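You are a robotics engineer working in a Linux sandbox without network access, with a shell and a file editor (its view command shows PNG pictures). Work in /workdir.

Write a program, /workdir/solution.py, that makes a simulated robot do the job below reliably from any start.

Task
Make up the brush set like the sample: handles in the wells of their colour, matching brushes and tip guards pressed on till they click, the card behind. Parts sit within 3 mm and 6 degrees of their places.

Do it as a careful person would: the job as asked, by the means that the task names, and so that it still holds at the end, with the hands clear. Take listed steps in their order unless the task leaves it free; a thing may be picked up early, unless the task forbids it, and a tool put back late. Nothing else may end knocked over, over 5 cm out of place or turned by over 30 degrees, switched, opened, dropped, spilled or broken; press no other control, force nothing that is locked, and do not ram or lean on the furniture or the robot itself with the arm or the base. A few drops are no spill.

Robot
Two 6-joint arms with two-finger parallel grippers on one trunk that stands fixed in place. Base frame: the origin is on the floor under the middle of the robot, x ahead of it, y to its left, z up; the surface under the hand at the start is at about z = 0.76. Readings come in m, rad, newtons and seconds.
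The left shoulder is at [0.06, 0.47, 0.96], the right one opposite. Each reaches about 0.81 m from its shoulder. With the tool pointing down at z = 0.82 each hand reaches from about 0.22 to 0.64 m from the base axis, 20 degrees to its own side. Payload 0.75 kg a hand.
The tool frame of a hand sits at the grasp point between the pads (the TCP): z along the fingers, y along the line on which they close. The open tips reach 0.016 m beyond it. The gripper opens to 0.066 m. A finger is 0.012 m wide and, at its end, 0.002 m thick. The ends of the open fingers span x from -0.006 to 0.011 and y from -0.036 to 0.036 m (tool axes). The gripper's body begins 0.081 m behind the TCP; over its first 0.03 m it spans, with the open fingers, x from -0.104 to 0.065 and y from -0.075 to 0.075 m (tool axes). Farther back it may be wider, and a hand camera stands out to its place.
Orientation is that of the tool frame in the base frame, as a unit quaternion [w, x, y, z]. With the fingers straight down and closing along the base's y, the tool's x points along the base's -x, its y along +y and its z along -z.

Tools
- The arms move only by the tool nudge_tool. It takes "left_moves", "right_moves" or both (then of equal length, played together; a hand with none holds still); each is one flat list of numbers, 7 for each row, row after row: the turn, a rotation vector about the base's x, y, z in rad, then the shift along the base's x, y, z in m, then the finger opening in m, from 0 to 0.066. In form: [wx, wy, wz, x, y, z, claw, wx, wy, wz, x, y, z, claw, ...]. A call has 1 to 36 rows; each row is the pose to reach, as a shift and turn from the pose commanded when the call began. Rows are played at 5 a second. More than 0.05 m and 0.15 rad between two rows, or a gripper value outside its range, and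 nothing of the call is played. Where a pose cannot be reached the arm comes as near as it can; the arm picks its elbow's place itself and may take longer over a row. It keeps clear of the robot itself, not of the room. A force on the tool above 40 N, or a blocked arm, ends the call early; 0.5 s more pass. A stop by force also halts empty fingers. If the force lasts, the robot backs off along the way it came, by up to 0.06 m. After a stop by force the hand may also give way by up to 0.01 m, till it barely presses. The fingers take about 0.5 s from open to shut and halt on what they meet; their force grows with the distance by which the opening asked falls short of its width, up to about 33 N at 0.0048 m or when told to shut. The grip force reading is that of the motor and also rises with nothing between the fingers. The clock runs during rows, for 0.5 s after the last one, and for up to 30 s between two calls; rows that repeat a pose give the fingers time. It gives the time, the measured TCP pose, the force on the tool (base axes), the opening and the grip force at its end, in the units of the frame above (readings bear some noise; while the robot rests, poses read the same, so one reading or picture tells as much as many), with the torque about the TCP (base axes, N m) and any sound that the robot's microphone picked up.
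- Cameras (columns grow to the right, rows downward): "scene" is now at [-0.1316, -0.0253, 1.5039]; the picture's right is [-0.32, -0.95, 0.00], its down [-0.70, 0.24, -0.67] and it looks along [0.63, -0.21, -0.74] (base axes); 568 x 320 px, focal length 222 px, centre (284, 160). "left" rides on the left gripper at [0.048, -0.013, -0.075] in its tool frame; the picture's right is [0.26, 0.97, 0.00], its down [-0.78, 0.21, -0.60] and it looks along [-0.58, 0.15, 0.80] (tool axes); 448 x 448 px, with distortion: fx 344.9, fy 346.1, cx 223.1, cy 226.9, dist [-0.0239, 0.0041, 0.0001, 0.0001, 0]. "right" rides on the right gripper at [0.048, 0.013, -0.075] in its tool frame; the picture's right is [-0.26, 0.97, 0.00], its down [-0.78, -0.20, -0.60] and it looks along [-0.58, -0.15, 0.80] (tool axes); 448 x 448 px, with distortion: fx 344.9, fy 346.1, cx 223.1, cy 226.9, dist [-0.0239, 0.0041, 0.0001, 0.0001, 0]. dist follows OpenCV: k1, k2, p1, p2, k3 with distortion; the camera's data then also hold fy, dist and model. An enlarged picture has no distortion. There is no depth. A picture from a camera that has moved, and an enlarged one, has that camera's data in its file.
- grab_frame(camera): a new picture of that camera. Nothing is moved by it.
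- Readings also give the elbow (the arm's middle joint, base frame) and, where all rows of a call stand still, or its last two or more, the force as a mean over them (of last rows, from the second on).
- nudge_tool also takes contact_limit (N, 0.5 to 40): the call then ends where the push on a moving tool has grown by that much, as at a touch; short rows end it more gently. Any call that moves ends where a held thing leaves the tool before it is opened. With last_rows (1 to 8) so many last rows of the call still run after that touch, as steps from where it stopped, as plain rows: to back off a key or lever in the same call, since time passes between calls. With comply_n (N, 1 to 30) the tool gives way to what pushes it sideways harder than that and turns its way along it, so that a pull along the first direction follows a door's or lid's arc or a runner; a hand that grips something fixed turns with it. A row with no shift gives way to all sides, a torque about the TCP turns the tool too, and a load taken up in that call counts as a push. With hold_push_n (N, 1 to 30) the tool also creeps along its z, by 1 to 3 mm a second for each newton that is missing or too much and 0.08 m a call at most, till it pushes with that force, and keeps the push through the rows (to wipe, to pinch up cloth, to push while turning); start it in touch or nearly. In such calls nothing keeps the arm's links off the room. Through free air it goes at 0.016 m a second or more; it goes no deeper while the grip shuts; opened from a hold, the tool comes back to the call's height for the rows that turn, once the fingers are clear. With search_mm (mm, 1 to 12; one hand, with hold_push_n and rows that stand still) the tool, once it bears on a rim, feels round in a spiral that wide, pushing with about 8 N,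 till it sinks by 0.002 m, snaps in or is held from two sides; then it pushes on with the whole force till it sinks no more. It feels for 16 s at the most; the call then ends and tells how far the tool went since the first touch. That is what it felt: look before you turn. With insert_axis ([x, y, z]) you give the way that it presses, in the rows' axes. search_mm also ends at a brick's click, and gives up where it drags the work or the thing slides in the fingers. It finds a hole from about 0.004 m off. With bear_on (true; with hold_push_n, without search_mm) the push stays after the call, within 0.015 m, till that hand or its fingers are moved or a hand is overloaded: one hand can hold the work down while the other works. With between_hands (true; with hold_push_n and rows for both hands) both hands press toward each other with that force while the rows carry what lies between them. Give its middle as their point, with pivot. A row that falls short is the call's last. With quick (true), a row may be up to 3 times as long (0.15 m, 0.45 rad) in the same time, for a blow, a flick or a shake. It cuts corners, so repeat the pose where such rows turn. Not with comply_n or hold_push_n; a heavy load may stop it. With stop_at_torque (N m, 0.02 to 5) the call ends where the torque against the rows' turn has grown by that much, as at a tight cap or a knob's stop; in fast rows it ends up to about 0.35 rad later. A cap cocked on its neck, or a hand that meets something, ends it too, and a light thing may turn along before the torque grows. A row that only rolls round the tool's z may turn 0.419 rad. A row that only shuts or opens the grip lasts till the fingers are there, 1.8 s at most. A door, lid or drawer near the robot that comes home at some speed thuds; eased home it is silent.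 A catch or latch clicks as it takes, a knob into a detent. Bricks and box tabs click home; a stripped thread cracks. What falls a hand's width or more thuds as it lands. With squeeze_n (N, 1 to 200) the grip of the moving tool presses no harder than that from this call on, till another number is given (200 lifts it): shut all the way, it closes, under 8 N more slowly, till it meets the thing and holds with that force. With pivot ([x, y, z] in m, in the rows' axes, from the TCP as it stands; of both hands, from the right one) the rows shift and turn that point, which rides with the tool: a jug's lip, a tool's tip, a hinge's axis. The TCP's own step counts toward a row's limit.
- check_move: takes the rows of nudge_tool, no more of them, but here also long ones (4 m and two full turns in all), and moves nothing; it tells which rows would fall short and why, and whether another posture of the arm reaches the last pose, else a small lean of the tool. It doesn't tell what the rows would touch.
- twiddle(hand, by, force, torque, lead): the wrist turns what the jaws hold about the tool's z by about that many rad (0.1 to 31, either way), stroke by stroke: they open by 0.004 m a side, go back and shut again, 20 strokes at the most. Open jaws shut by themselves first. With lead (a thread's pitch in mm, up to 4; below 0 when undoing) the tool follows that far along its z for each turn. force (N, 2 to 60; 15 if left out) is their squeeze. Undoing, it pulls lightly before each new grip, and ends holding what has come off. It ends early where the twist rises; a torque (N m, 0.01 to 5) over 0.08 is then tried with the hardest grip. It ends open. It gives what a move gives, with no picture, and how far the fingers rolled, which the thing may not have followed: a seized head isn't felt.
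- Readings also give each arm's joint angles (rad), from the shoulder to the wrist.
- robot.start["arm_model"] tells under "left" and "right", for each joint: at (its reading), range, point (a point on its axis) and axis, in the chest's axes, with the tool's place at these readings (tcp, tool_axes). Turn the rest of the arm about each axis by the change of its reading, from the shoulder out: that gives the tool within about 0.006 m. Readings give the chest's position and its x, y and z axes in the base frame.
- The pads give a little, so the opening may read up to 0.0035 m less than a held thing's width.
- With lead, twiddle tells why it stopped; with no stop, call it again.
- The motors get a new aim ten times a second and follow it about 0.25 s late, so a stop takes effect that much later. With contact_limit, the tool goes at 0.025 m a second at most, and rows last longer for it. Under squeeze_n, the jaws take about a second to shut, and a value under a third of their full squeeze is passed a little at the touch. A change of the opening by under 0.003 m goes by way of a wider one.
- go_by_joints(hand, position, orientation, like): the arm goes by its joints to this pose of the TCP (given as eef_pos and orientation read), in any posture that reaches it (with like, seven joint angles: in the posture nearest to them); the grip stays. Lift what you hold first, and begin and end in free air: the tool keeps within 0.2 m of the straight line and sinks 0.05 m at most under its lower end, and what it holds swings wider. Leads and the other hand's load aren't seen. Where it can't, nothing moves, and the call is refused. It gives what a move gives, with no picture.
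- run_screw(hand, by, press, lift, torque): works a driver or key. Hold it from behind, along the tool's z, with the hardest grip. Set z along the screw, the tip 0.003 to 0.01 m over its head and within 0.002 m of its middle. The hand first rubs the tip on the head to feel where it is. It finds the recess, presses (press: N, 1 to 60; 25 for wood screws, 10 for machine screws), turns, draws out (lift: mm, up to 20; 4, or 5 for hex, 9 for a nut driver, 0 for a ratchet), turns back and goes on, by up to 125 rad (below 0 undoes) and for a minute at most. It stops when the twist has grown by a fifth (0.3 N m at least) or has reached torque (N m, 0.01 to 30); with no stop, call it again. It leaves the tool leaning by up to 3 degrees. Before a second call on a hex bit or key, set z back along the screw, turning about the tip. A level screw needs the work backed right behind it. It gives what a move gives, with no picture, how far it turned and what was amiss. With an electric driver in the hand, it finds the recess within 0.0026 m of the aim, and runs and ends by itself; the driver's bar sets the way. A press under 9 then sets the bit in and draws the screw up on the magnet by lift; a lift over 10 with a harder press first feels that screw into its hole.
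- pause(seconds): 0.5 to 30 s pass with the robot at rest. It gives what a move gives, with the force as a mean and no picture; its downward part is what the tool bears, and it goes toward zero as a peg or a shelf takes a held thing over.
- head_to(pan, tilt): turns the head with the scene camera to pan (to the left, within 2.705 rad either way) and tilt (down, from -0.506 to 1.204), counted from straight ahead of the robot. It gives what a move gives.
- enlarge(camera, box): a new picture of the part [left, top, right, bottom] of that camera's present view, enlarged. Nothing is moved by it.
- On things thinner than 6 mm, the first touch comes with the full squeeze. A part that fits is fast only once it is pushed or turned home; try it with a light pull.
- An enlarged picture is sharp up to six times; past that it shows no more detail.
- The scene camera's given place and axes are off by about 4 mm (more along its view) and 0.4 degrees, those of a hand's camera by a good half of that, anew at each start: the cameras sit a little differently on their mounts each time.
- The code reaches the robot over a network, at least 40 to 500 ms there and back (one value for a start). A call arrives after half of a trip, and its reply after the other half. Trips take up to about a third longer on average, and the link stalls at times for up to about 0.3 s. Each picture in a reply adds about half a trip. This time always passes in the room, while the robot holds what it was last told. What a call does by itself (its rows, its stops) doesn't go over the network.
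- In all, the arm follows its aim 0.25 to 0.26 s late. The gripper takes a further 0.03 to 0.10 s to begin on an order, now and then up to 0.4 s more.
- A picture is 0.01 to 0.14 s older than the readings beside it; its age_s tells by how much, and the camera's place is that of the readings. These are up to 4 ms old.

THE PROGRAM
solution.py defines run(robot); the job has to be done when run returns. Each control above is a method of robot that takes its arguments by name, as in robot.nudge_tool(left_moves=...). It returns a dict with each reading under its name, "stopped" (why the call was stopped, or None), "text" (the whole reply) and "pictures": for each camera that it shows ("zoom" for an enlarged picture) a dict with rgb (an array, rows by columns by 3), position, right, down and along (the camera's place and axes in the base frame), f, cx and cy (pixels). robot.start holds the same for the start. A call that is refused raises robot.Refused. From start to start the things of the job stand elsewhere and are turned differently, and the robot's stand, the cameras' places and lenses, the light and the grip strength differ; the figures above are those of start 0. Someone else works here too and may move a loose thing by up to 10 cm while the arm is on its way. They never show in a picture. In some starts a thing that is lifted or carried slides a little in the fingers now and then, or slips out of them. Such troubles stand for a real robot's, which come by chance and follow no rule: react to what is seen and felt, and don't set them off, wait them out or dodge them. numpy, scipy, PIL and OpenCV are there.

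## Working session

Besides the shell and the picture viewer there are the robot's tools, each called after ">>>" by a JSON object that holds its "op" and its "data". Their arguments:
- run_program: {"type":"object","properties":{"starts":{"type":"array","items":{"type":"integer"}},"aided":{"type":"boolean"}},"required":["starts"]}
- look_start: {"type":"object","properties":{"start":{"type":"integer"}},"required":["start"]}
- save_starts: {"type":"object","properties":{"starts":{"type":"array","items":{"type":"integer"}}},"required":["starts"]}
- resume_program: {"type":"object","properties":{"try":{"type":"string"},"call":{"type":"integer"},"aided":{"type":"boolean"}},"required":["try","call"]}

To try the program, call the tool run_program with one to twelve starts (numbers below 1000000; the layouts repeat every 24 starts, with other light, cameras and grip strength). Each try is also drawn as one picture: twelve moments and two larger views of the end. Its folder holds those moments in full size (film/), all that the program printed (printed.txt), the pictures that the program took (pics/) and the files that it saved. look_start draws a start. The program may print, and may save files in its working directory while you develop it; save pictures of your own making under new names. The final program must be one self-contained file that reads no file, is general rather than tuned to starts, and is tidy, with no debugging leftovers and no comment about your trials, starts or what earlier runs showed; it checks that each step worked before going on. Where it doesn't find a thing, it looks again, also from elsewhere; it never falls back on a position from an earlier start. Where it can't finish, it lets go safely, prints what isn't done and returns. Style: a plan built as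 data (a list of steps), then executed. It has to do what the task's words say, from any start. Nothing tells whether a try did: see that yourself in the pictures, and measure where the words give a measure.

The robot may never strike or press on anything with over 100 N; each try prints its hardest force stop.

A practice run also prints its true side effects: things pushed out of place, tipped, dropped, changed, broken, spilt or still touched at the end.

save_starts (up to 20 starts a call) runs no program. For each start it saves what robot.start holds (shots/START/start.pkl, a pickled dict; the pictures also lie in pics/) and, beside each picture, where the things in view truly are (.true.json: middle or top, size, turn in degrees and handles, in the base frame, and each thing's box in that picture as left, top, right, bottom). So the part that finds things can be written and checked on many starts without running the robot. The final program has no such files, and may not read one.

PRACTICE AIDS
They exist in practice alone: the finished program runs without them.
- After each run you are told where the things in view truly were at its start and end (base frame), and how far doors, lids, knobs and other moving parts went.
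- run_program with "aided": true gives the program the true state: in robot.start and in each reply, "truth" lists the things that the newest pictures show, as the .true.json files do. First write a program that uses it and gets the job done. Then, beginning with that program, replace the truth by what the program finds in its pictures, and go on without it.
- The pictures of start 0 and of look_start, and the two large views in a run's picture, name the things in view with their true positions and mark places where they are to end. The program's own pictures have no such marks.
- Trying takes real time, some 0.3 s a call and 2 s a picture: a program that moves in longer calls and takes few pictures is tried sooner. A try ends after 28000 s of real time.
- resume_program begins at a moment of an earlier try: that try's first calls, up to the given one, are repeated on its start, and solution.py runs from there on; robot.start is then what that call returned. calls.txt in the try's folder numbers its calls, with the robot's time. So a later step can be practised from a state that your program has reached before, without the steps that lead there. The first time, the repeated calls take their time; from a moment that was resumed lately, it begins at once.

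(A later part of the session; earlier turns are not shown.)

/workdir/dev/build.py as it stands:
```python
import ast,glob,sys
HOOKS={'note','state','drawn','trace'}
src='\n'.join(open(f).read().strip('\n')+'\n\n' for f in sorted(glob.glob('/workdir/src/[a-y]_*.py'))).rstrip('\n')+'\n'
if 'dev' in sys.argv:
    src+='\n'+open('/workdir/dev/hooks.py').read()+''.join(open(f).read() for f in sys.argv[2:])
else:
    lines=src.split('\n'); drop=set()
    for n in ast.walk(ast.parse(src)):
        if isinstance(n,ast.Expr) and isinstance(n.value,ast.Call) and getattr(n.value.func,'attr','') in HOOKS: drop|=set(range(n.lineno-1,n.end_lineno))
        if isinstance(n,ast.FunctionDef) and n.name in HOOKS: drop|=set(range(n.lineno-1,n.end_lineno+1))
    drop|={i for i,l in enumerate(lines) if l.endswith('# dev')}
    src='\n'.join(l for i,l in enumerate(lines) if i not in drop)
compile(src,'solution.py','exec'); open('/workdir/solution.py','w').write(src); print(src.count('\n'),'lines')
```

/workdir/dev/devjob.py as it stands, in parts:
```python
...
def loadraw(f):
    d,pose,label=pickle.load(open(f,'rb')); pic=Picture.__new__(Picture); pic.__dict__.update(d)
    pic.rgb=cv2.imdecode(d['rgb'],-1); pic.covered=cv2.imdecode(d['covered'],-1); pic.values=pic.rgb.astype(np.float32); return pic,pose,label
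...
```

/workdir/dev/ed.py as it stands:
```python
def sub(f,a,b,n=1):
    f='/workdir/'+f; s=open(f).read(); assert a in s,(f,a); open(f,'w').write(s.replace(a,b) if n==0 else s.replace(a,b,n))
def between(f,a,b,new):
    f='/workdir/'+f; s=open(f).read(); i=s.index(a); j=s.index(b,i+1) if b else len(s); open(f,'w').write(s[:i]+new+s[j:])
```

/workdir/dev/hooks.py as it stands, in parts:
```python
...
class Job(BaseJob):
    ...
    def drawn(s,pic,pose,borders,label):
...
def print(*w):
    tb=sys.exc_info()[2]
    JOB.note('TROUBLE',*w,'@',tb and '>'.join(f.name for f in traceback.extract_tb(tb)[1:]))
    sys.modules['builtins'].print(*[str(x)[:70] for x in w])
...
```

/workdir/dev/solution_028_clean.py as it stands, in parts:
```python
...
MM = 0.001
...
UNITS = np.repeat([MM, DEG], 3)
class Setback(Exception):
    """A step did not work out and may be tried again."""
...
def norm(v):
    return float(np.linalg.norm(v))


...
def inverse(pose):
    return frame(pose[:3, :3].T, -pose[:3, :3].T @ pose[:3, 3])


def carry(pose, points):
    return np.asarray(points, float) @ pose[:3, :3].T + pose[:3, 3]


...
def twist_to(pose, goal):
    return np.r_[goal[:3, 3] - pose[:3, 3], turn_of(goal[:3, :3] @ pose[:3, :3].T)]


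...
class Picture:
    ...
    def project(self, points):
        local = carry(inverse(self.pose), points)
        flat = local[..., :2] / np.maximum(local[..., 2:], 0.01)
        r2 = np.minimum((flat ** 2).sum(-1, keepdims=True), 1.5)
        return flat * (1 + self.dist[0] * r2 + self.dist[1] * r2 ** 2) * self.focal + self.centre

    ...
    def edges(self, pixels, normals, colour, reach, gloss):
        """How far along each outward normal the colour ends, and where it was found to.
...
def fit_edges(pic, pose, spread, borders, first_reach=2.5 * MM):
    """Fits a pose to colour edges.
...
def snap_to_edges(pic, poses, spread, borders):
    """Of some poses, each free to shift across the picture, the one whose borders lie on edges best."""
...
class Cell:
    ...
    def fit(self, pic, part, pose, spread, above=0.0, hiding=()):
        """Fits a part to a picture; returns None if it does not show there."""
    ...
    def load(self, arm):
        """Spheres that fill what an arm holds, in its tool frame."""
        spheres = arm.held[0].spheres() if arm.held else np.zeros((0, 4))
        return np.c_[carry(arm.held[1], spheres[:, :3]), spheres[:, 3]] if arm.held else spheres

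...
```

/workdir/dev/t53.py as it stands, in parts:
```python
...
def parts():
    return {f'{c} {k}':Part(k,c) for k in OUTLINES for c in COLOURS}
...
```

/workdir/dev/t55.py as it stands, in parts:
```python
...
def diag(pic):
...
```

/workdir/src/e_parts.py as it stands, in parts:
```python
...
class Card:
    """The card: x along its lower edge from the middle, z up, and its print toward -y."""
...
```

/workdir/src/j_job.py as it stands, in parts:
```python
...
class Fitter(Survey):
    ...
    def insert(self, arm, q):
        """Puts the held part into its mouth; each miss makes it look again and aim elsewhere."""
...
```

```bash
cd /workdir && cat src/c_vision.py
```

```text
# ---------------------------------------------------------------- pictures

COLOURS = ("red", "yellow", "green", "blue")
PALEST = 0.35          # the least vividness that a glossy surface has


def given_pose(data):
    left, _, right = np.linalg.svd(np.array([data["right"], data["down"], data["along"]], float).T)
    return frame(left @ right, data["position"])


def vividness(rgb, colour):
    """How strongly pixels show a colour; above 1 they have it for sure."""
    r, g, b = np.moveaxis(np.asarray(rgb, np.float32), -1, 0)
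    if colour == "red":
        return np.minimum((r - g) / (0.4 * r + 4), (r - b) / (0.42 * r + 4)) * (g - b < 0.27 * (r - b))
    if colour == "yellow":
        return (g - b) / (0.46 * g + 5) * ((g > 0.57 * r) & (g < 1.05 * r))
    if colour == "green":
        return np.minimum(g - r, g - b) / (0.2 * g + 4)
    if colour == "blue":
        return np.minimum((b - r) / (0.28 * b + 4), (b - g) / (0.17 * b + 3))
    return np.minimum((b - r) / (0.2 * b + 4), (g - r) / (0.15 * g + 1))      # the card's dark blue band


class Picture:
    def __init__(self, data, pose):
        self.rgb = np.ascontiguousarray(data["rgb"], np.uint8)
        self.values = self.rgb.astype(np.float32)
        self.size = np.array(self.rgb.shape[1::-1])
        self.given, self.pose = given_pose(data), pose
        self.focal = np.array([data["f"], data.get("fy", data["f"])], float)
        self.centre = np.array([data["cx"], data["cy"]], float)
        self.dist = np.array(data.get("dist", np.zeros(2)), float)
        self.masks = {}
        self.covered = np.zeros(self.rgb.shape[:2], np.uint8)

    def project(self, points):
        local = carry(inverse(self.pose), points)
        flat = local[..., :2] / np.maximum(local[..., 2:], 0.01)
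        r2 = np.minimum((flat ** 2).sum(-1, keepdims=True), 1.5)
        return flat * (1 + self.dist[0] * r2 + self.dist[1] * r2 ** 2) * self.focal + self.centre

    def rays(self, pixels):
        flat = bent = (np.asarray(pixels, float) - self.centre) / self.focal
        for _ in range(3):
            r2 = (flat ** 2).sum(-1, keepdims=True)
            flat = bent / (1 + self.dist[0] * r2 + self.dist[1] * r2 ** 2)
        return np.concatenate([flat, np.ones_like(r2)], -1) @ self.pose[:3, :3].T

    def at_height(self, pixels, z):
        rays, eye = self.rays(pixels), self.pose[:3, 3]
        return eye + rays * (z - eye[2]) / np.minimum(rays[..., 2:], -1e-3)

    def shows(self, pixels, border=2):
        inside = np.clip(pixels, border, self.size - 1 - border)
        return np.all(inside == pixels, -1) & (self.at(self.covered, inside) == 0)

    def at(self, layer, pixels):
        """The values of an array of the picture's size at the nearest pixels."""
        nearest = np.clip(np.round(pixels).astype(int), 0, self.size - 1)
        return layer[nearest[..., 1], nearest[..., 0]]

    def behind(self, bodies):
        """The picture with convex bodies, each a set of points, marked as covering it."""
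        out = copy.copy(self)
        out.covered = self.covered.copy()
        for points in bodies:
            pixels = np.clip(self.project(points), -5000, 5000).astype(np.int32)
            if carry(inverse(self.pose), points)[:, 2].min() > 0:
                cv2.fillConvexPoly(out.covered, cv2.convexHull(pixels), 1)
        return out

    def sample(self, pixels):
        pixels = pixels.astype(np.float32)
        return cv2.remap(self.values, pixels[..., 0], pixels[..., 1], cv2.INTER_LINEAR,
                         borderMode=cv2.BORDER_REPLICATE)

    def vivid(self, colour):
        return vividness(cv2.GaussianBlur(self.values, (0, 0), 0.6), colour)

    def mask(self, colour):
        if colour not in self.masks:
            self.masks[colour] = self.vivid(colour) > 1
        return self.masks[colour]

    def scale(self, point):
        """Pixels to a metre at a point."""
        return self.focal[0] / max((point - self.pose[:3, 3]) @ self.pose[:3, 2], 0.02)

    def edges(self, pixels, normals, colour, reach, gloss):
        """How far along each outward normal the colour ends, and where it was found to.

        A shiny rim may hide the colour for the last gloss pixels. With no colour, any edge will do.
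        """
        steps = np.arange(-2 * int(reach + gloss + 3), 2 * int(reach + 3) + 1) / 2
        profile = self.sample(pixels[:, None] + normals[:, None] * steps[:, None])
        slope = np.linalg.norm(np.roll(profile, -1, 1) - np.roll(profile, 1, 1), axis=-1)
        score = slope * (np.abs(steps) <= reach)
        if colour:
            vivid = vividness(profile, colour)
            coloured = vivid > np.clip(0.7 * np.percentile(vivid, 90, axis=1, keepdims=True), PALEST, 1)
            score *= np.any([np.roll(coloured, k, 1) for k in range(4, 5 + int(2 * gloss))], 0)
            score *= ~np.roll(coloured, -4, 1)
        else:
            crest = slope >= np.maximum(np.roll(slope, 1, 1), np.roll(slope, -1, 1))
            score, slope = (np.minimum(v, 30 + 0.05 * v) for v in (score * crest, slope))
        best = (score / (1 + (steps / reach) ** 2)).argmax(1)
        rows = np.arange(len(best))[:, None]
        around = np.clip(best[:, None] + np.arange(-3, 4), 0, len(steps) - 1)
        peak = score[rows[:, 0], best]
        weights = np.maximum(slope[rows, around] - 0.4 * peak[:, None], 0) + 1e-9
        return (weights * steps[around]).sum(1) / weights.sum(1), peak > 8


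def circle(radius, centre, count=48):
    angles = np.arange(count) * 2 * np.pi / count
    return np.c_[np.cos(angles), np.sin(angles), 0 * angles] * radius + centre


def fit_edges(pic, pose, spread, borders, first_reach=2.5 * MM):
    """Fits a pose to colour edges.

    spread is the covariance of the pose's twist; borders(pic, pose) lists (colour, points,
    next points), each pair a short piece of edge with the colour on its right in the picture.
    Returns the pose, the picture's information about it and the share of the edges that fit.
    """
    prior, start = np.linalg.inv(spread), pose
    information, share = np.zeros((6, 6)), 0.0
    scale = pic.scale(pose[:3, 3])
    for least, span in ((4, first_reach), (3, 1.2 * MM), (2, 0.6 * MM), (2, 0.5 * MM)):
        reach = max(least, span * scale)
        points, normals, targets, count = [], [], [], 0
        for colour, here, there in borders(pic, pose):
            pixels = pic.project(carry(pose, here))
            along = pic.project(carry(pose, there)) - pixels
            normal = along[:, ::-1] * [1, -1] / (np.linalg.norm(along, axis=1, keepdims=True) + 1e-9)
            pixels, here = pixels + along / 2, (here + there) / 2
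            seen = pic.shows(pixels, 4)
            if seen.any():
                offset, found = pic.edges(pixels[seen], normal[seen], colour, reach, 0.7 * MM * scale)
                points.append(here[seen][found])
                normals.append(normal[seen][found])
                targets.append((pixels[seen] + normal[seen] * offset[:, None])[found])
                count += int(seen.sum())
        if sum(map(len, points)) < 10:
            return start, np.zeros((6, 6)), 0.0
        points, normals, targets = np.vstack(points), np.vstack(normals), np.vstack(targets)
        noise = max(0.35, reach / 5)
        swell, unsure = 0.0, 0.3 + 0.06 * MM * scale       # blur and gloss shift all edges alike
        for _ in range(4):
            world = carry(pose, points)
            pixels = pic.project(world)
            miss = ((targets - pixels) * normals).sum(1)
            push = np.stack([((pic.project(world + d) - pixels) * normals).sum(1) / 1e-5
                             for d in np.eye(3) * 1e-5], 1)
            rows = np.c_[push, np.cross(world - pose[:3, 3], push)]
            weights = 1 / (1 + ((miss - swell) / (1.5 * noise)) ** 2) ** 2 / (4 * noise ** 2)
            total, alike = weights.sum() + unsure ** -2, weights @ rows
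            swell = weights @ miss / total
            information = rows.T @ (rows * weights[:, None]) - np.outer(alike, alike) / total
            pull = rows.T @ (weights * (miss - swell)) + prior @ twist_to(pose, start)
            pose = twisted(pose, np.linalg.solve(information + prior, pull))
        share = float((np.abs(miss) < max(0.9, 0.3 * MM * scale)).sum() / count)
    return pose, information, share


def likely_shifts(pic, pose, spread, point, most):
    """A grid of the shifts in the picture that a point of an unsure pose may have.

    Also returns how unlikely each is, and the matrix that turns a shift into the pose's twist.
    """
    push = (pic.project(point + np.eye(3) * 1e-5) - pic.project(point)).T / 1e-5
    push = push @ np.c_[np.eye(3), -np.cross(np.eye(3), point - pose[:3, 3])]
    seen = push @ spread @ push.T + 4 * np.eye(2)
    span = np.minimum(3.5 * np.sqrt(np.diag(seen)), most).astype(int)
    shifts = np.stack(np.meshgrid(*(np.arange(-s, s + 1) for s in span)), -1)
    return shifts, (shifts @ np.linalg.inv(seen) * shifts).sum(-1), spread @ push.T @ np.linalg.inv(seen)


def line_up(pic, pose, spread, colour, outlines, hiding):
    """Shifts a pose till its outlines in the picture cover the likeliest patch of its colour.

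    The bodies in hiding lie in front of it and shift with it.
    """
    points, pixels = (np.vstack(v) for v in zip(*outlines))
    middle = carry(pose, points.mean(0))
    shifts, costs, twists = likely_shifts(pic, pose, spread, middle, 250)
    band = int(max(2, 2.5 * MM * pic.scale(middle)))
    corner = np.floor(pixels.min(0)).astype(int) - band
    if np.ptp(pixels, axis=0).max() > 2 * pic.size.max():
        return pose
    shape = np.zeros(np.ceil(pixels.max(0) - corner).astype(int)[::-1] + band + 1, np.uint8)
    for _, outline in outlines:
        cv2.fillConvexPoly(shape, np.round(outline - corner).astype(np.int32), 1)
    template = 2.0 * shape - cv2.dilate(shape, np.ones((2 * band + 1,) * 2))
    for body in hiding:
        cv2.fillConvexPoly(template, cv2.convexHull((pic.project(body) - corner).astype(np.int32)), 0)
    span = shifts[-1, -1]
    votes = ((pic.mask(colour) - 0.35) * (pic.covered == 0)).astype(np.float32)
    window = cv2.warpAffine(votes, np.c_[np.eye(2), span - corner],
                            tuple(int(v) for v in np.array(shape.shape[::-1]) + 2 * span))
    match = cv2.matchTemplate(window, template.astype(np.float32), cv2.TM_CCORR) / shape.sum()
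    return twisted(pose, twists @ shifts.reshape(-1, 2)[(match - 0.015 * costs).argmax()])


def snap_to_edges(pic, poses, spread, borders):
    """Of some poses, each free to shift across the picture, the one whose borders lie on edges best."""
    blurred, best = cv2.GaussianBlur(pic.values, (0, 0), 1.0), (-np.inf, poses[0])
    slopes = np.stack([cv2.Sobel(blurred, cv2.CV_32F, *order) / 8 for order in ((1, 0), (0, 1))], -1)
    for rank, pose in enumerate(poses):
        (_, here, there), = borders(pic, pose)
        pixels = pic.project(carry(pose, here))
        normals = (pic.project(carry(pose, there)) - pixels)[:, ::-1] * [1, -1]
        shown = pic.shows(pixels, 4)
        if shown.sum() > 20:
            pixels, normals = pixels[shown], normals[shown] / np.linalg.norm(normals[shown], axis=1)[:, None]
            shifts, costs, twists = likely_shifts(pic, pose, spread, carry(pose, here.mean(0)), 35)
            shifts, costs = shifts.reshape(-1, 2), costs.ravel()
            across = np.linalg.norm((pic.at(slopes, pixels + shifts[:, None]) * normals[:, None]).sum(-1), axis=-1)
            match = np.minimum(across / 8, 1).mean(1) - 0.01 * costs - 0.002 * rank
            if match.max() > best[0]:
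                best = match.max(), twisted(pose, twists @ shifts[match.argmax()])
    return best[1]


def spread_of(shift, turns):
    return np.diag(np.r_[np.ones(3) * shift, np.ones(3) * turns] ** 2)
```

```bash
cd /workdir && cat > dev/p71.py <<'EOF'
from ed import *
between('src/e_parts.py','''    def borders(self, sides):''',None,'''    def borders(self, sides, rim):
        """The lower edge of its band, its top edge and, with sides, its upright edges.

        By the light, its thin top face stands out from what is behind (rim) or does not.
        """
        def borders(pic, pose):
            corners = self.corners(self.sunk)
            order = cv2.convexHull(pic.project(carry(pose, corners)).astype(np.float32), returnPoints=False)[:, 0]
            lines = [(a, b) for a, b in zip(corners[order], corners[np.roll(order, -1)])
                     if norm(b - a) > 0.01 and (sides if a[2] != b[2] else rim and a[2] > self.BAND)]
            face = np.copysign(self.HIGH[1], carry(inverse(pose), pic.pose[:3, 3])[1])
            lines += [np.array([(x, face, z) for x in (self.LOW[0], self.HIGH[0])])
                      for z in ([self.BAND] if rim else [self.BAND, self.HIGH[2]])]
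            paths = [np.linspace(a, b, int(norm(b - a) / 0.003)) for a, b in lines]
            return [(None, np.vstack([p[:-1] for p in paths]), np.vstack([p[1:] for p in paths]))]
        return borders
''')
between('src/k_card.py','''        borders = self.card.borders(sides)''','''    def sight_standing_card''','''        for borders in (self.card.borders(sides, rim) for rim in (True, False)):
            pose, _, share = max((fit_edges(pic, snap_to_edges(pic, poses, spread, borders), spread, borders, 1.5 * MM)
                                  for poses in choices), key=lambda fit: fit[2])
            self.drawn(pic, pose, borders, f"card {share:.2f}")
            if share >= least:
                return pose
        raise Setback("the card is not where it should be")

''')
EOF
cd dev && python3 p71.py; cd ..; grep -n "\.borders(" src/*.py; awk 'length>118{print FILENAME": "FNR}' src/*.py | head; python3 dev/build.py dev; cat dev/devjob.py
cat > dev/t63.py <<'EOF'
from devjob import *
card=Card()
for f in sorted(glob.glob('/workdir/runs/030_start167/raw/*.pkl')):
    lab=pickle.load(open(f,'rb'))[2]
    if not lab.startswith('card'): continue
    pic,pose,_=loadraw(f)
    high=pose[2,3]>.78; standing=pose[1,3]<-.3; sides=high or standing
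    sp=np.diag((np.array([6,6,4,.7,.7,2] if standing else [2,2,2.5,.5,1,1] if sides else [.3,.3,2,.5,.5,.3])*UNITS)**2)
    o=[]
    for rim in (True,False):
        b=card.borders(sides,rim); p,_,s=fit_edges(pic,snap_to_edges(pic,[pose],sp,b),sp,b,1.5*MM); o.append((round(s,2),(twist_to(pose,p)/UNITS).round(1)))
    print(f[-12:],lab,sides,o)
EOF
cd dev && python3 t63.py
```

```text
src/g_cell.py:114:        fits = [fit_edges(pic, lined @ level(0, 0, slide * MM), spread, part.borders(above)) for slide in (0, 2, -2)]
src/g_cell.py:116:        self.drawn(pic, pose, part.borders(above), f"{part.name} {share:.2f}")
src/g_cell.py:181:                                       colour, a, b in stem.borders(WELL_DEPTH + 6 * MM)(pic, pose @ seat)]
src/k_card.py:63:        for borders in (self.card.borders(sides, rim) for rim in (True, False)):
src/b_arm.py: 217
src/i_survey.py: 148
src/j_job.py: 95
src/j_job.py: 278
src/k_card.py: 64
src/k_card.py: 176
2555 lines
from core import *
exec(open('/workdir/dev/hooks.py').read().replace('def print(','def print_('))
def loadraw(f):
    d,pose,label=pickle.load(open(f,'rb')); pic=Picture.__new__(Picture); pic.__dict__.update(d)
    pic.rgb=cv2.imdecode(d['rgb'],-1); pic.covered=cv2.imdecode(d['covered'],-1); pic.values=pic.rgb.astype(np.float32); return pic,pose,label
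class A(Arm):
    joints=property(lambda s:s.target); pose=property(lambda s:s.forward(s.target)); width=property(lambda s:2*s.held[0].radius-MM if s.held else .066)
def offline(n,upto=()):
    j=BaseJob(Fake(n)); T=truth(n); j.calibrated=True
    for a in j.arms.values(): a.target=PARK; a.__class__=A
    for k,t in T.items():
        if k in NAMES:
            p=j.parts[NAMES[k]]; p.pose=level(*t['centre'][:2],BOARD); p.sunk={'handle':.013,'brush':.015,'guard':0}[p.kind]
    t=T['empty brush stand']; j.stand=level(*t['centre'][:2],STAND_TOP,t['yaw']*DEG)@level(0,-.011,0)
    t=T['header card']; j.card.pose=level(*t['centre'][:2],BOARD,t['yaw']*DEG); j.note_fixtures()
    for kind in upto:
        for c in COLOURS: p=j.parts[kind,c]; p.pose=j.seat(p); p.fitted=True; p.sunk=HIDDEN_WHEN_FITTED[kind]
    return j
def loadck(f,start=None):
    m=sys.modules['<run_path>']=types.ModuleType('<run_path>'); m.__dict__.update(globals())
    d,st,_=pickle.load(open(f,'rb')); j=BaseJob.__new__(BaseJob); j.__dict__.update(d); j.link=Link(types.SimpleNamespace(start=st))
    for a in j.arms.values(): a.link=j.link; a.__class__=A
    j.note=lambda *w:print(*map(fmt,w)); return j
/153_441.pkl card 0.99 True [(0.99, array([-0.1, -0.1,  0. , -0. ,  0. , -0. ])), (0.99, array([-4.4, -4.1,  2. , -0.3,  0.3, -0.9]))]
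/161_470.pkl card 0.44 True [(0.71, array([-0.6,  1. ,  0. ,  0.1, -0.1,  0.8])), (0.98, array([ 0.5,  5.1, -0.1, -0.1, -0.2,  1.5]))]
/162_483.pkl card 0.12 False [(0.14, array([-0. ,  0.1,  0.1, -0.3, -0.1,  0.1])), (0.51, array([-0. ,  0. , -0.5, -0.1, -0. ,  0. ]))]
/169_501.pkl card 0.35 True [(0.8, array([-0.5,  1. , -0. , -0.3, -0. ,  0.7])), (0.99, array([ 0.4,  4.7, -0.2, -0.3, -0. ,  1.3]))]
/174_556.pkl card 0.87 True [(0.86, array([-4.9, -2.4,  1.1, -0.1,  2. , -0.8])), (0.76, array([-7.4, -4. ,  2.2, -0.3,  2. , -1.7]))]
/177_571.pkl card 0.43 True [(0.46, array([ 0.2,  1.6,  0.1, -0.3,  0.1,  0.5])), (0.74, array([ 0.7,  3.4, -0.4, -0.4,  0.1,  0.5]))]
/178_583.pkl card 0.19 False [(0.23, array([-0. ,  0.1,  0.1, -0.3, -0.1,  0. ])), (0.51, array([-0.1,  0. ,  1. , -0.1, -0.2, -0. ]))]
/185_601.pkl card 0.32 True [(0.79, array([-0.5,  1.2, -0. ,  0. , -0. ,  0.9])), (1.0, array([ 0.5,  5. , -0.1, -0.2, -0. ,  1.5]))]
/192_619.pkl card 0.51 True [(0.77, array([-0.5,  1.1,  0. , -0. , -0. ,  0.9])), (0.97, array([ 0.3,  5.1, -0.2, -0. , -0.1,  1.6]))]
/193_633.pkl card 0.48 False [(0.56, array([-0. ,  0. ,  0.1, -0.2, -0.1,  0. ])), (0.49, array([-0. ,  0. , -0.4, -0.1, -0. ,  0. ]))]
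/194_638.pkl card 0.79 False [(0.81, array([ 0. ,  0. ,  0. , -0.1, -0.1,  0. ])), (0.63, array([-0. ,  0.1,  0.6, -0.2,  0. ,  0. ]))]
```

```bash
cd /workdir && python3 - <<'EOF'
import sys; sys.path.insert(0,'dev')
from ed import *
sub('src/k_card.py','''            pose, _, share = max((fit_edges(pic, snap_to_edges(pic, poses, spread, borders), spread, borders, 1.5 * MM)
                                  for poses in choices), key=lambda fit: fit[2])
''','''            begins = [snap_to_edges(pic, poses, spread, borders) for poses in choices]
            pose, _, share = max((fit_edges(pic, begin, spread, borders, 1.5 * MM) for begin in begins),
                                 key=lambda fit: fit[2])
''')
EOF
cat > dev/unfit.py <<'EOF'

HookJob=Job
class Job(HookJob):
    def __init__(s,robot):
        HookJob.__init__(s,robot); s.parts['brush','blue'].fitted=False
EOF
python3 dev/build.py dev dev/unfit.py; ls runs/030_start161 | head -40; sed -n 350,358p runs/030_start161/calls.txt | cut -c1-120
```

```text
2561 lines
calls.txt
ck_0.pkl
ck_112.pkl
ck_130.pkl
ck_143.pkl
ck_174.pkl
ck_179.pkl
ck_205.pkl
ck_211.pkl
ck_237.pkl
ck_250.pkl
ck_27.pkl
ck_273.pkl
ck_277.pkl
ck_284.pkl
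ck_288.pkl
ck_31.pkl
ck_312.pkl
ck_316.pkl
ck_329.pkl
ck_34.pkl
ck_355.pkl
ck_361.pkl
ck_389.pkl
ck_393.pkl
ck_40.pkl
ck_400.pkl
ck_431.pkl
ck_450.pkl
ck_477.pkl
ck_482.pkl
ck_510.pkl
ck_526.pkl
ck_547.pkl
ck_66.pkl
ck_83.pkl
film
film.png
fits
log.txt
350 699.4 s nudge_tool
351 701.0 s nudge_tool
352 702.1 s nudge_tool
353 703.4 s nudge_tool
354 705.0 s nudge_tool
355 705.2 s enlarge
356 713.2 s nudge_tool
357 713.4 s enlarge
358 713.7 s enlarge
```

>>> {"op": "resume_program", "data": {"try": "030_start161", "call": 355}}

```text
start 161: the program ran to its end; ended at 1118 s after 211 calls; force stops 0; side effects: none; picture: runs/031_start161/film.png
truly, at the start (base frame, m): empty brush stand middle [0.479, -0.146, 0.778], turned -93.0 degrees; red handle middle [0.468, 0.144, 0.809], turned -81.0 degrees; yellow handle middle [0.452, 0.251, 0.809], turned -81.0 degrees; green handle middle [0.467, 0.118, 0.809], turned -55.0 degrees; blue handle middle [0.46, 0.197, 0.809], turned -81.0 degrees; header card middle [0.491, -0.438, 0.826], turned -99.0 degrees; thin nylon brush middle [0.387, -0.394, 0.837], turned -99.0 degrees; red tip guard middle [0.382, 0.077, 0.777], turned -81.0 degrees; slim nylon brush middle [0.37, -0.501, 0.837], turned -99.0 degrees; yellow tip guard middle [0.352, 0.164, 0.777], turned -59.0 degrees; medium nylon brush middle [0.395, -0.341, 0.837], turned -99.0 degrees; green tip guard middle [0.358, 0.237, 0.777], turned -81.0 degrees; thick nylon brush middle [0.397, -0.53, 0.787], turned 167.0 degrees; blue tip guard middle [0.374, 0.13, 0.777], turned -81.0 degrees; brush board middle [0.432, -0.428, 0.772], turned -99.0 degrees; handle board middle [0.42, 0.164, 0.77], turned -81.0 degrees
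truly, at the end (base frame, m): empty brush stand middle [0.479, -0.146, 0.778], turned -94.0 degrees; red handle middle [0.472, -0.073, 0.808], turned -65.0 degrees; yellow handle middle [0.47, -0.121, 0.808], turned -34.0 degrees; green handle middle [0.466, -0.169, 0.808], turned -77.0 degrees; blue handle middle [0.464, -0.217, 0.808], turned -115.0 degrees; header card middle [0.5, -0.148, 0.825], turned -94.0 degrees; thin nylon brush middle [0.472, -0.073, 0.901], turned -102.0 degrees; red tip guard middle [0.472, -0.073, 0.968], turned -76.0 degrees; slim nylon brush middle [0.47, -0.121, 0.901], turned -141.0 degrees; yellow tip guard middle [0.47, -0.121, 0.968], turned -43.0 degrees; medium nylon brush middle [0.466, -0.169, 0.901], turned -86.0 degrees; green tip guard middle [0.466, -0.169, 0.968], turned -99.0 degrees; thick nylon brush middle [0.464, -0.217, 0.901], turned -89.0 degrees; blue tip guard middle [0.464, -0.217, 0.968], turned -105.0 degrees; brush board middle [0.431, -0.428, 0.772], turned -100.0 degrees
truly, parts that move: bench drawer slides from 0 (shut) to 250 (open) mm: 0 at the start, 0 to 0 on the way, 0 at the end; black feeder lever turns from 0 (shut) to 8 (open) degrees: -0 at the start, -0 to -0 on the way, -0 at the end
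```

```bash
cd /workdir && grep -v "shows\|found\|settle" runs/031_start161/log.txt | head -40 | cut -c1-170; grep -c snap runs/031_start161/log.txt
```

```text
 705.2 #355 CHECKPOINT
 705.2 #355 SURVEY
 713.3 #359 stand score 3.146
 713.3 #360 set [-0.5,0.1,0.5,-0.2,-0.1,-0.0] 0.7872
 713.3 #362 spots [0.3240,0.0000,0.7690] [0.3240,-0.0360,0.7690] [0.3940,0.0000,0.7690] [0.4300,0.0040,0.7690] [0.3240,-0.0720,0.7690]
 713.3 #362 CHECKPOINT
 713.3 #362 plan blue brush right 1.554 [0.3,0.4,2.1,-1.3,-0.8,0.7] 0.016 False
 728.0 #364 sight blue brush [0.4626,-0.2160,0.8350] [0.3,-1.4,1.0,-0.1,-0.2,0.0] 0.9783
 735.5 #369 sight blue brush [0.4628,-0.2161,0.8346] [0.2,-0.1,-0.4,-0.5,0.2,0.0] 1
 737.2 #370   at e [0.2,-0.5,-1.4] w30.5 F [-4.3,-1.5,2.5] 
 738.8 #371   shut e [0.9,0.3,-1.6] w12.6 F [-3.7,-1.5,2.2] 
 739.9 #372   > nudge_tool None heard: snap
 739.9 #372   press 5 e [-0.0,0.2,-3.0] w12.6 F [-2.5,-0.6,7.0] off [-0.4,-1.8,-14.9]
 745.2 #377 sight blue brush [0.4628,-0.2160,0.8340] [0.2,0.1,0.7,0.0,-0.1,0.0] 0.9451
 745.2 #377 fitted blue brush [0.6,-1.4,-0.0,-0.6,-0.0,0.1]
 745.2 #377 CHECKPOINT
 745.2 #377 SURVEY
 752.2 #381 stand score 3.132
 752.2 #382 set [0.2,0.0,-0.2,-0.3,0.1,-0.0] 0.7906
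 752.2 #383 spots [0.3240,0.0000,0.7690] [0.3240,-0.0360,0.7690] [0.3940,0.0000,0.7690] [0.4300,0.0040,0.7690] [0.3240,-0.0720,0.7690]
 752.2 #383 CHECKPOINT
 752.2 #383 plan red guard right 0.2209 [1.0,0.9,1.2,0.0,0.6,-0.0] 0.016 False
 766.5 #385 sight red guard [0.3780,0.0767,0.7701] [-2.6,-2.3,1.1,-0.3,0.1,0.0] 1
 774.0 #390 sight red guard [0.3784,0.0771,0.7694] [0.1,0.1,-0.3,-0.1,0.1,0.0] 1
 775.8 #391   at e [-0.1,-2.0,-0.9] w29.7 F [-5.2,-7.6,1.8] 
 777.3 #392   shut e [0.1,-0.0,0.2] w11.2 F [0.9,1.4,2.1] 
 778.9 #393   up e [-1.0,-0.9,-7.1] w11.2 F [1.5,2.1,-5.0] 
 778.9 #394 held red guard [-1.7,-0.2,-1.4,0.1,-1.3,-0.0] 0.0112 1
 783.1 #396 held red guard [0.2,0.4,1.1,0.2,-0.8,-0.1] 0.0112 0.9683
 789.8 #400 watch [9.9,1.3] beside 1.283 surprise -2.636 [-2.6,-0.3]
 799.5 #403 watch [2.3,9.7] beside 0.5423 surprise -1.116 [-2.4,-1.5]
 804.1 #405   over e [0.0,-0.1,-0.8] w11.2 F [0.8,0.3,3.3] off [-2.4,-1.6,3.2]
 805.7 #406   enter e [0.3,-0.0,-0.1] w11.2 F [-0.6,-0.3,2.9] off [-2.1,-1.5,-4.1]
 806.8 #407   > nudge_tool None heard: snap
 806.8 #407   down e [1.2,0.3,1.0] w11.2 F [2.2,0.7,4.8] off [-1.2,-1.0,-7.0]
 812.1 #412 sight red guard [0.4689,-0.0719,0.9614] [-1.0,-0.2,0.5,-0.4,0.2,-0.0] 0.9895
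 812.1 #412 fitted red guard [-2.1,-1.1,1.4,-0.1,0.0,100.0]
 812.1 #412 CHECKPOINT
 812.1 #412 plan blue guard right 1.262 [1.2,1.0,1.0,-0.6,0.6,0.9] 0.016 False
 823.7 #415 sight blue guard [0.3702,0.1317,0.7690] [-2.4,-0.8,0.0,-0.2,0.0,-0.0] 1
5
```

```bash
cd /workdir && python3 dev/build.py dev
```

```text
2556 lines
```

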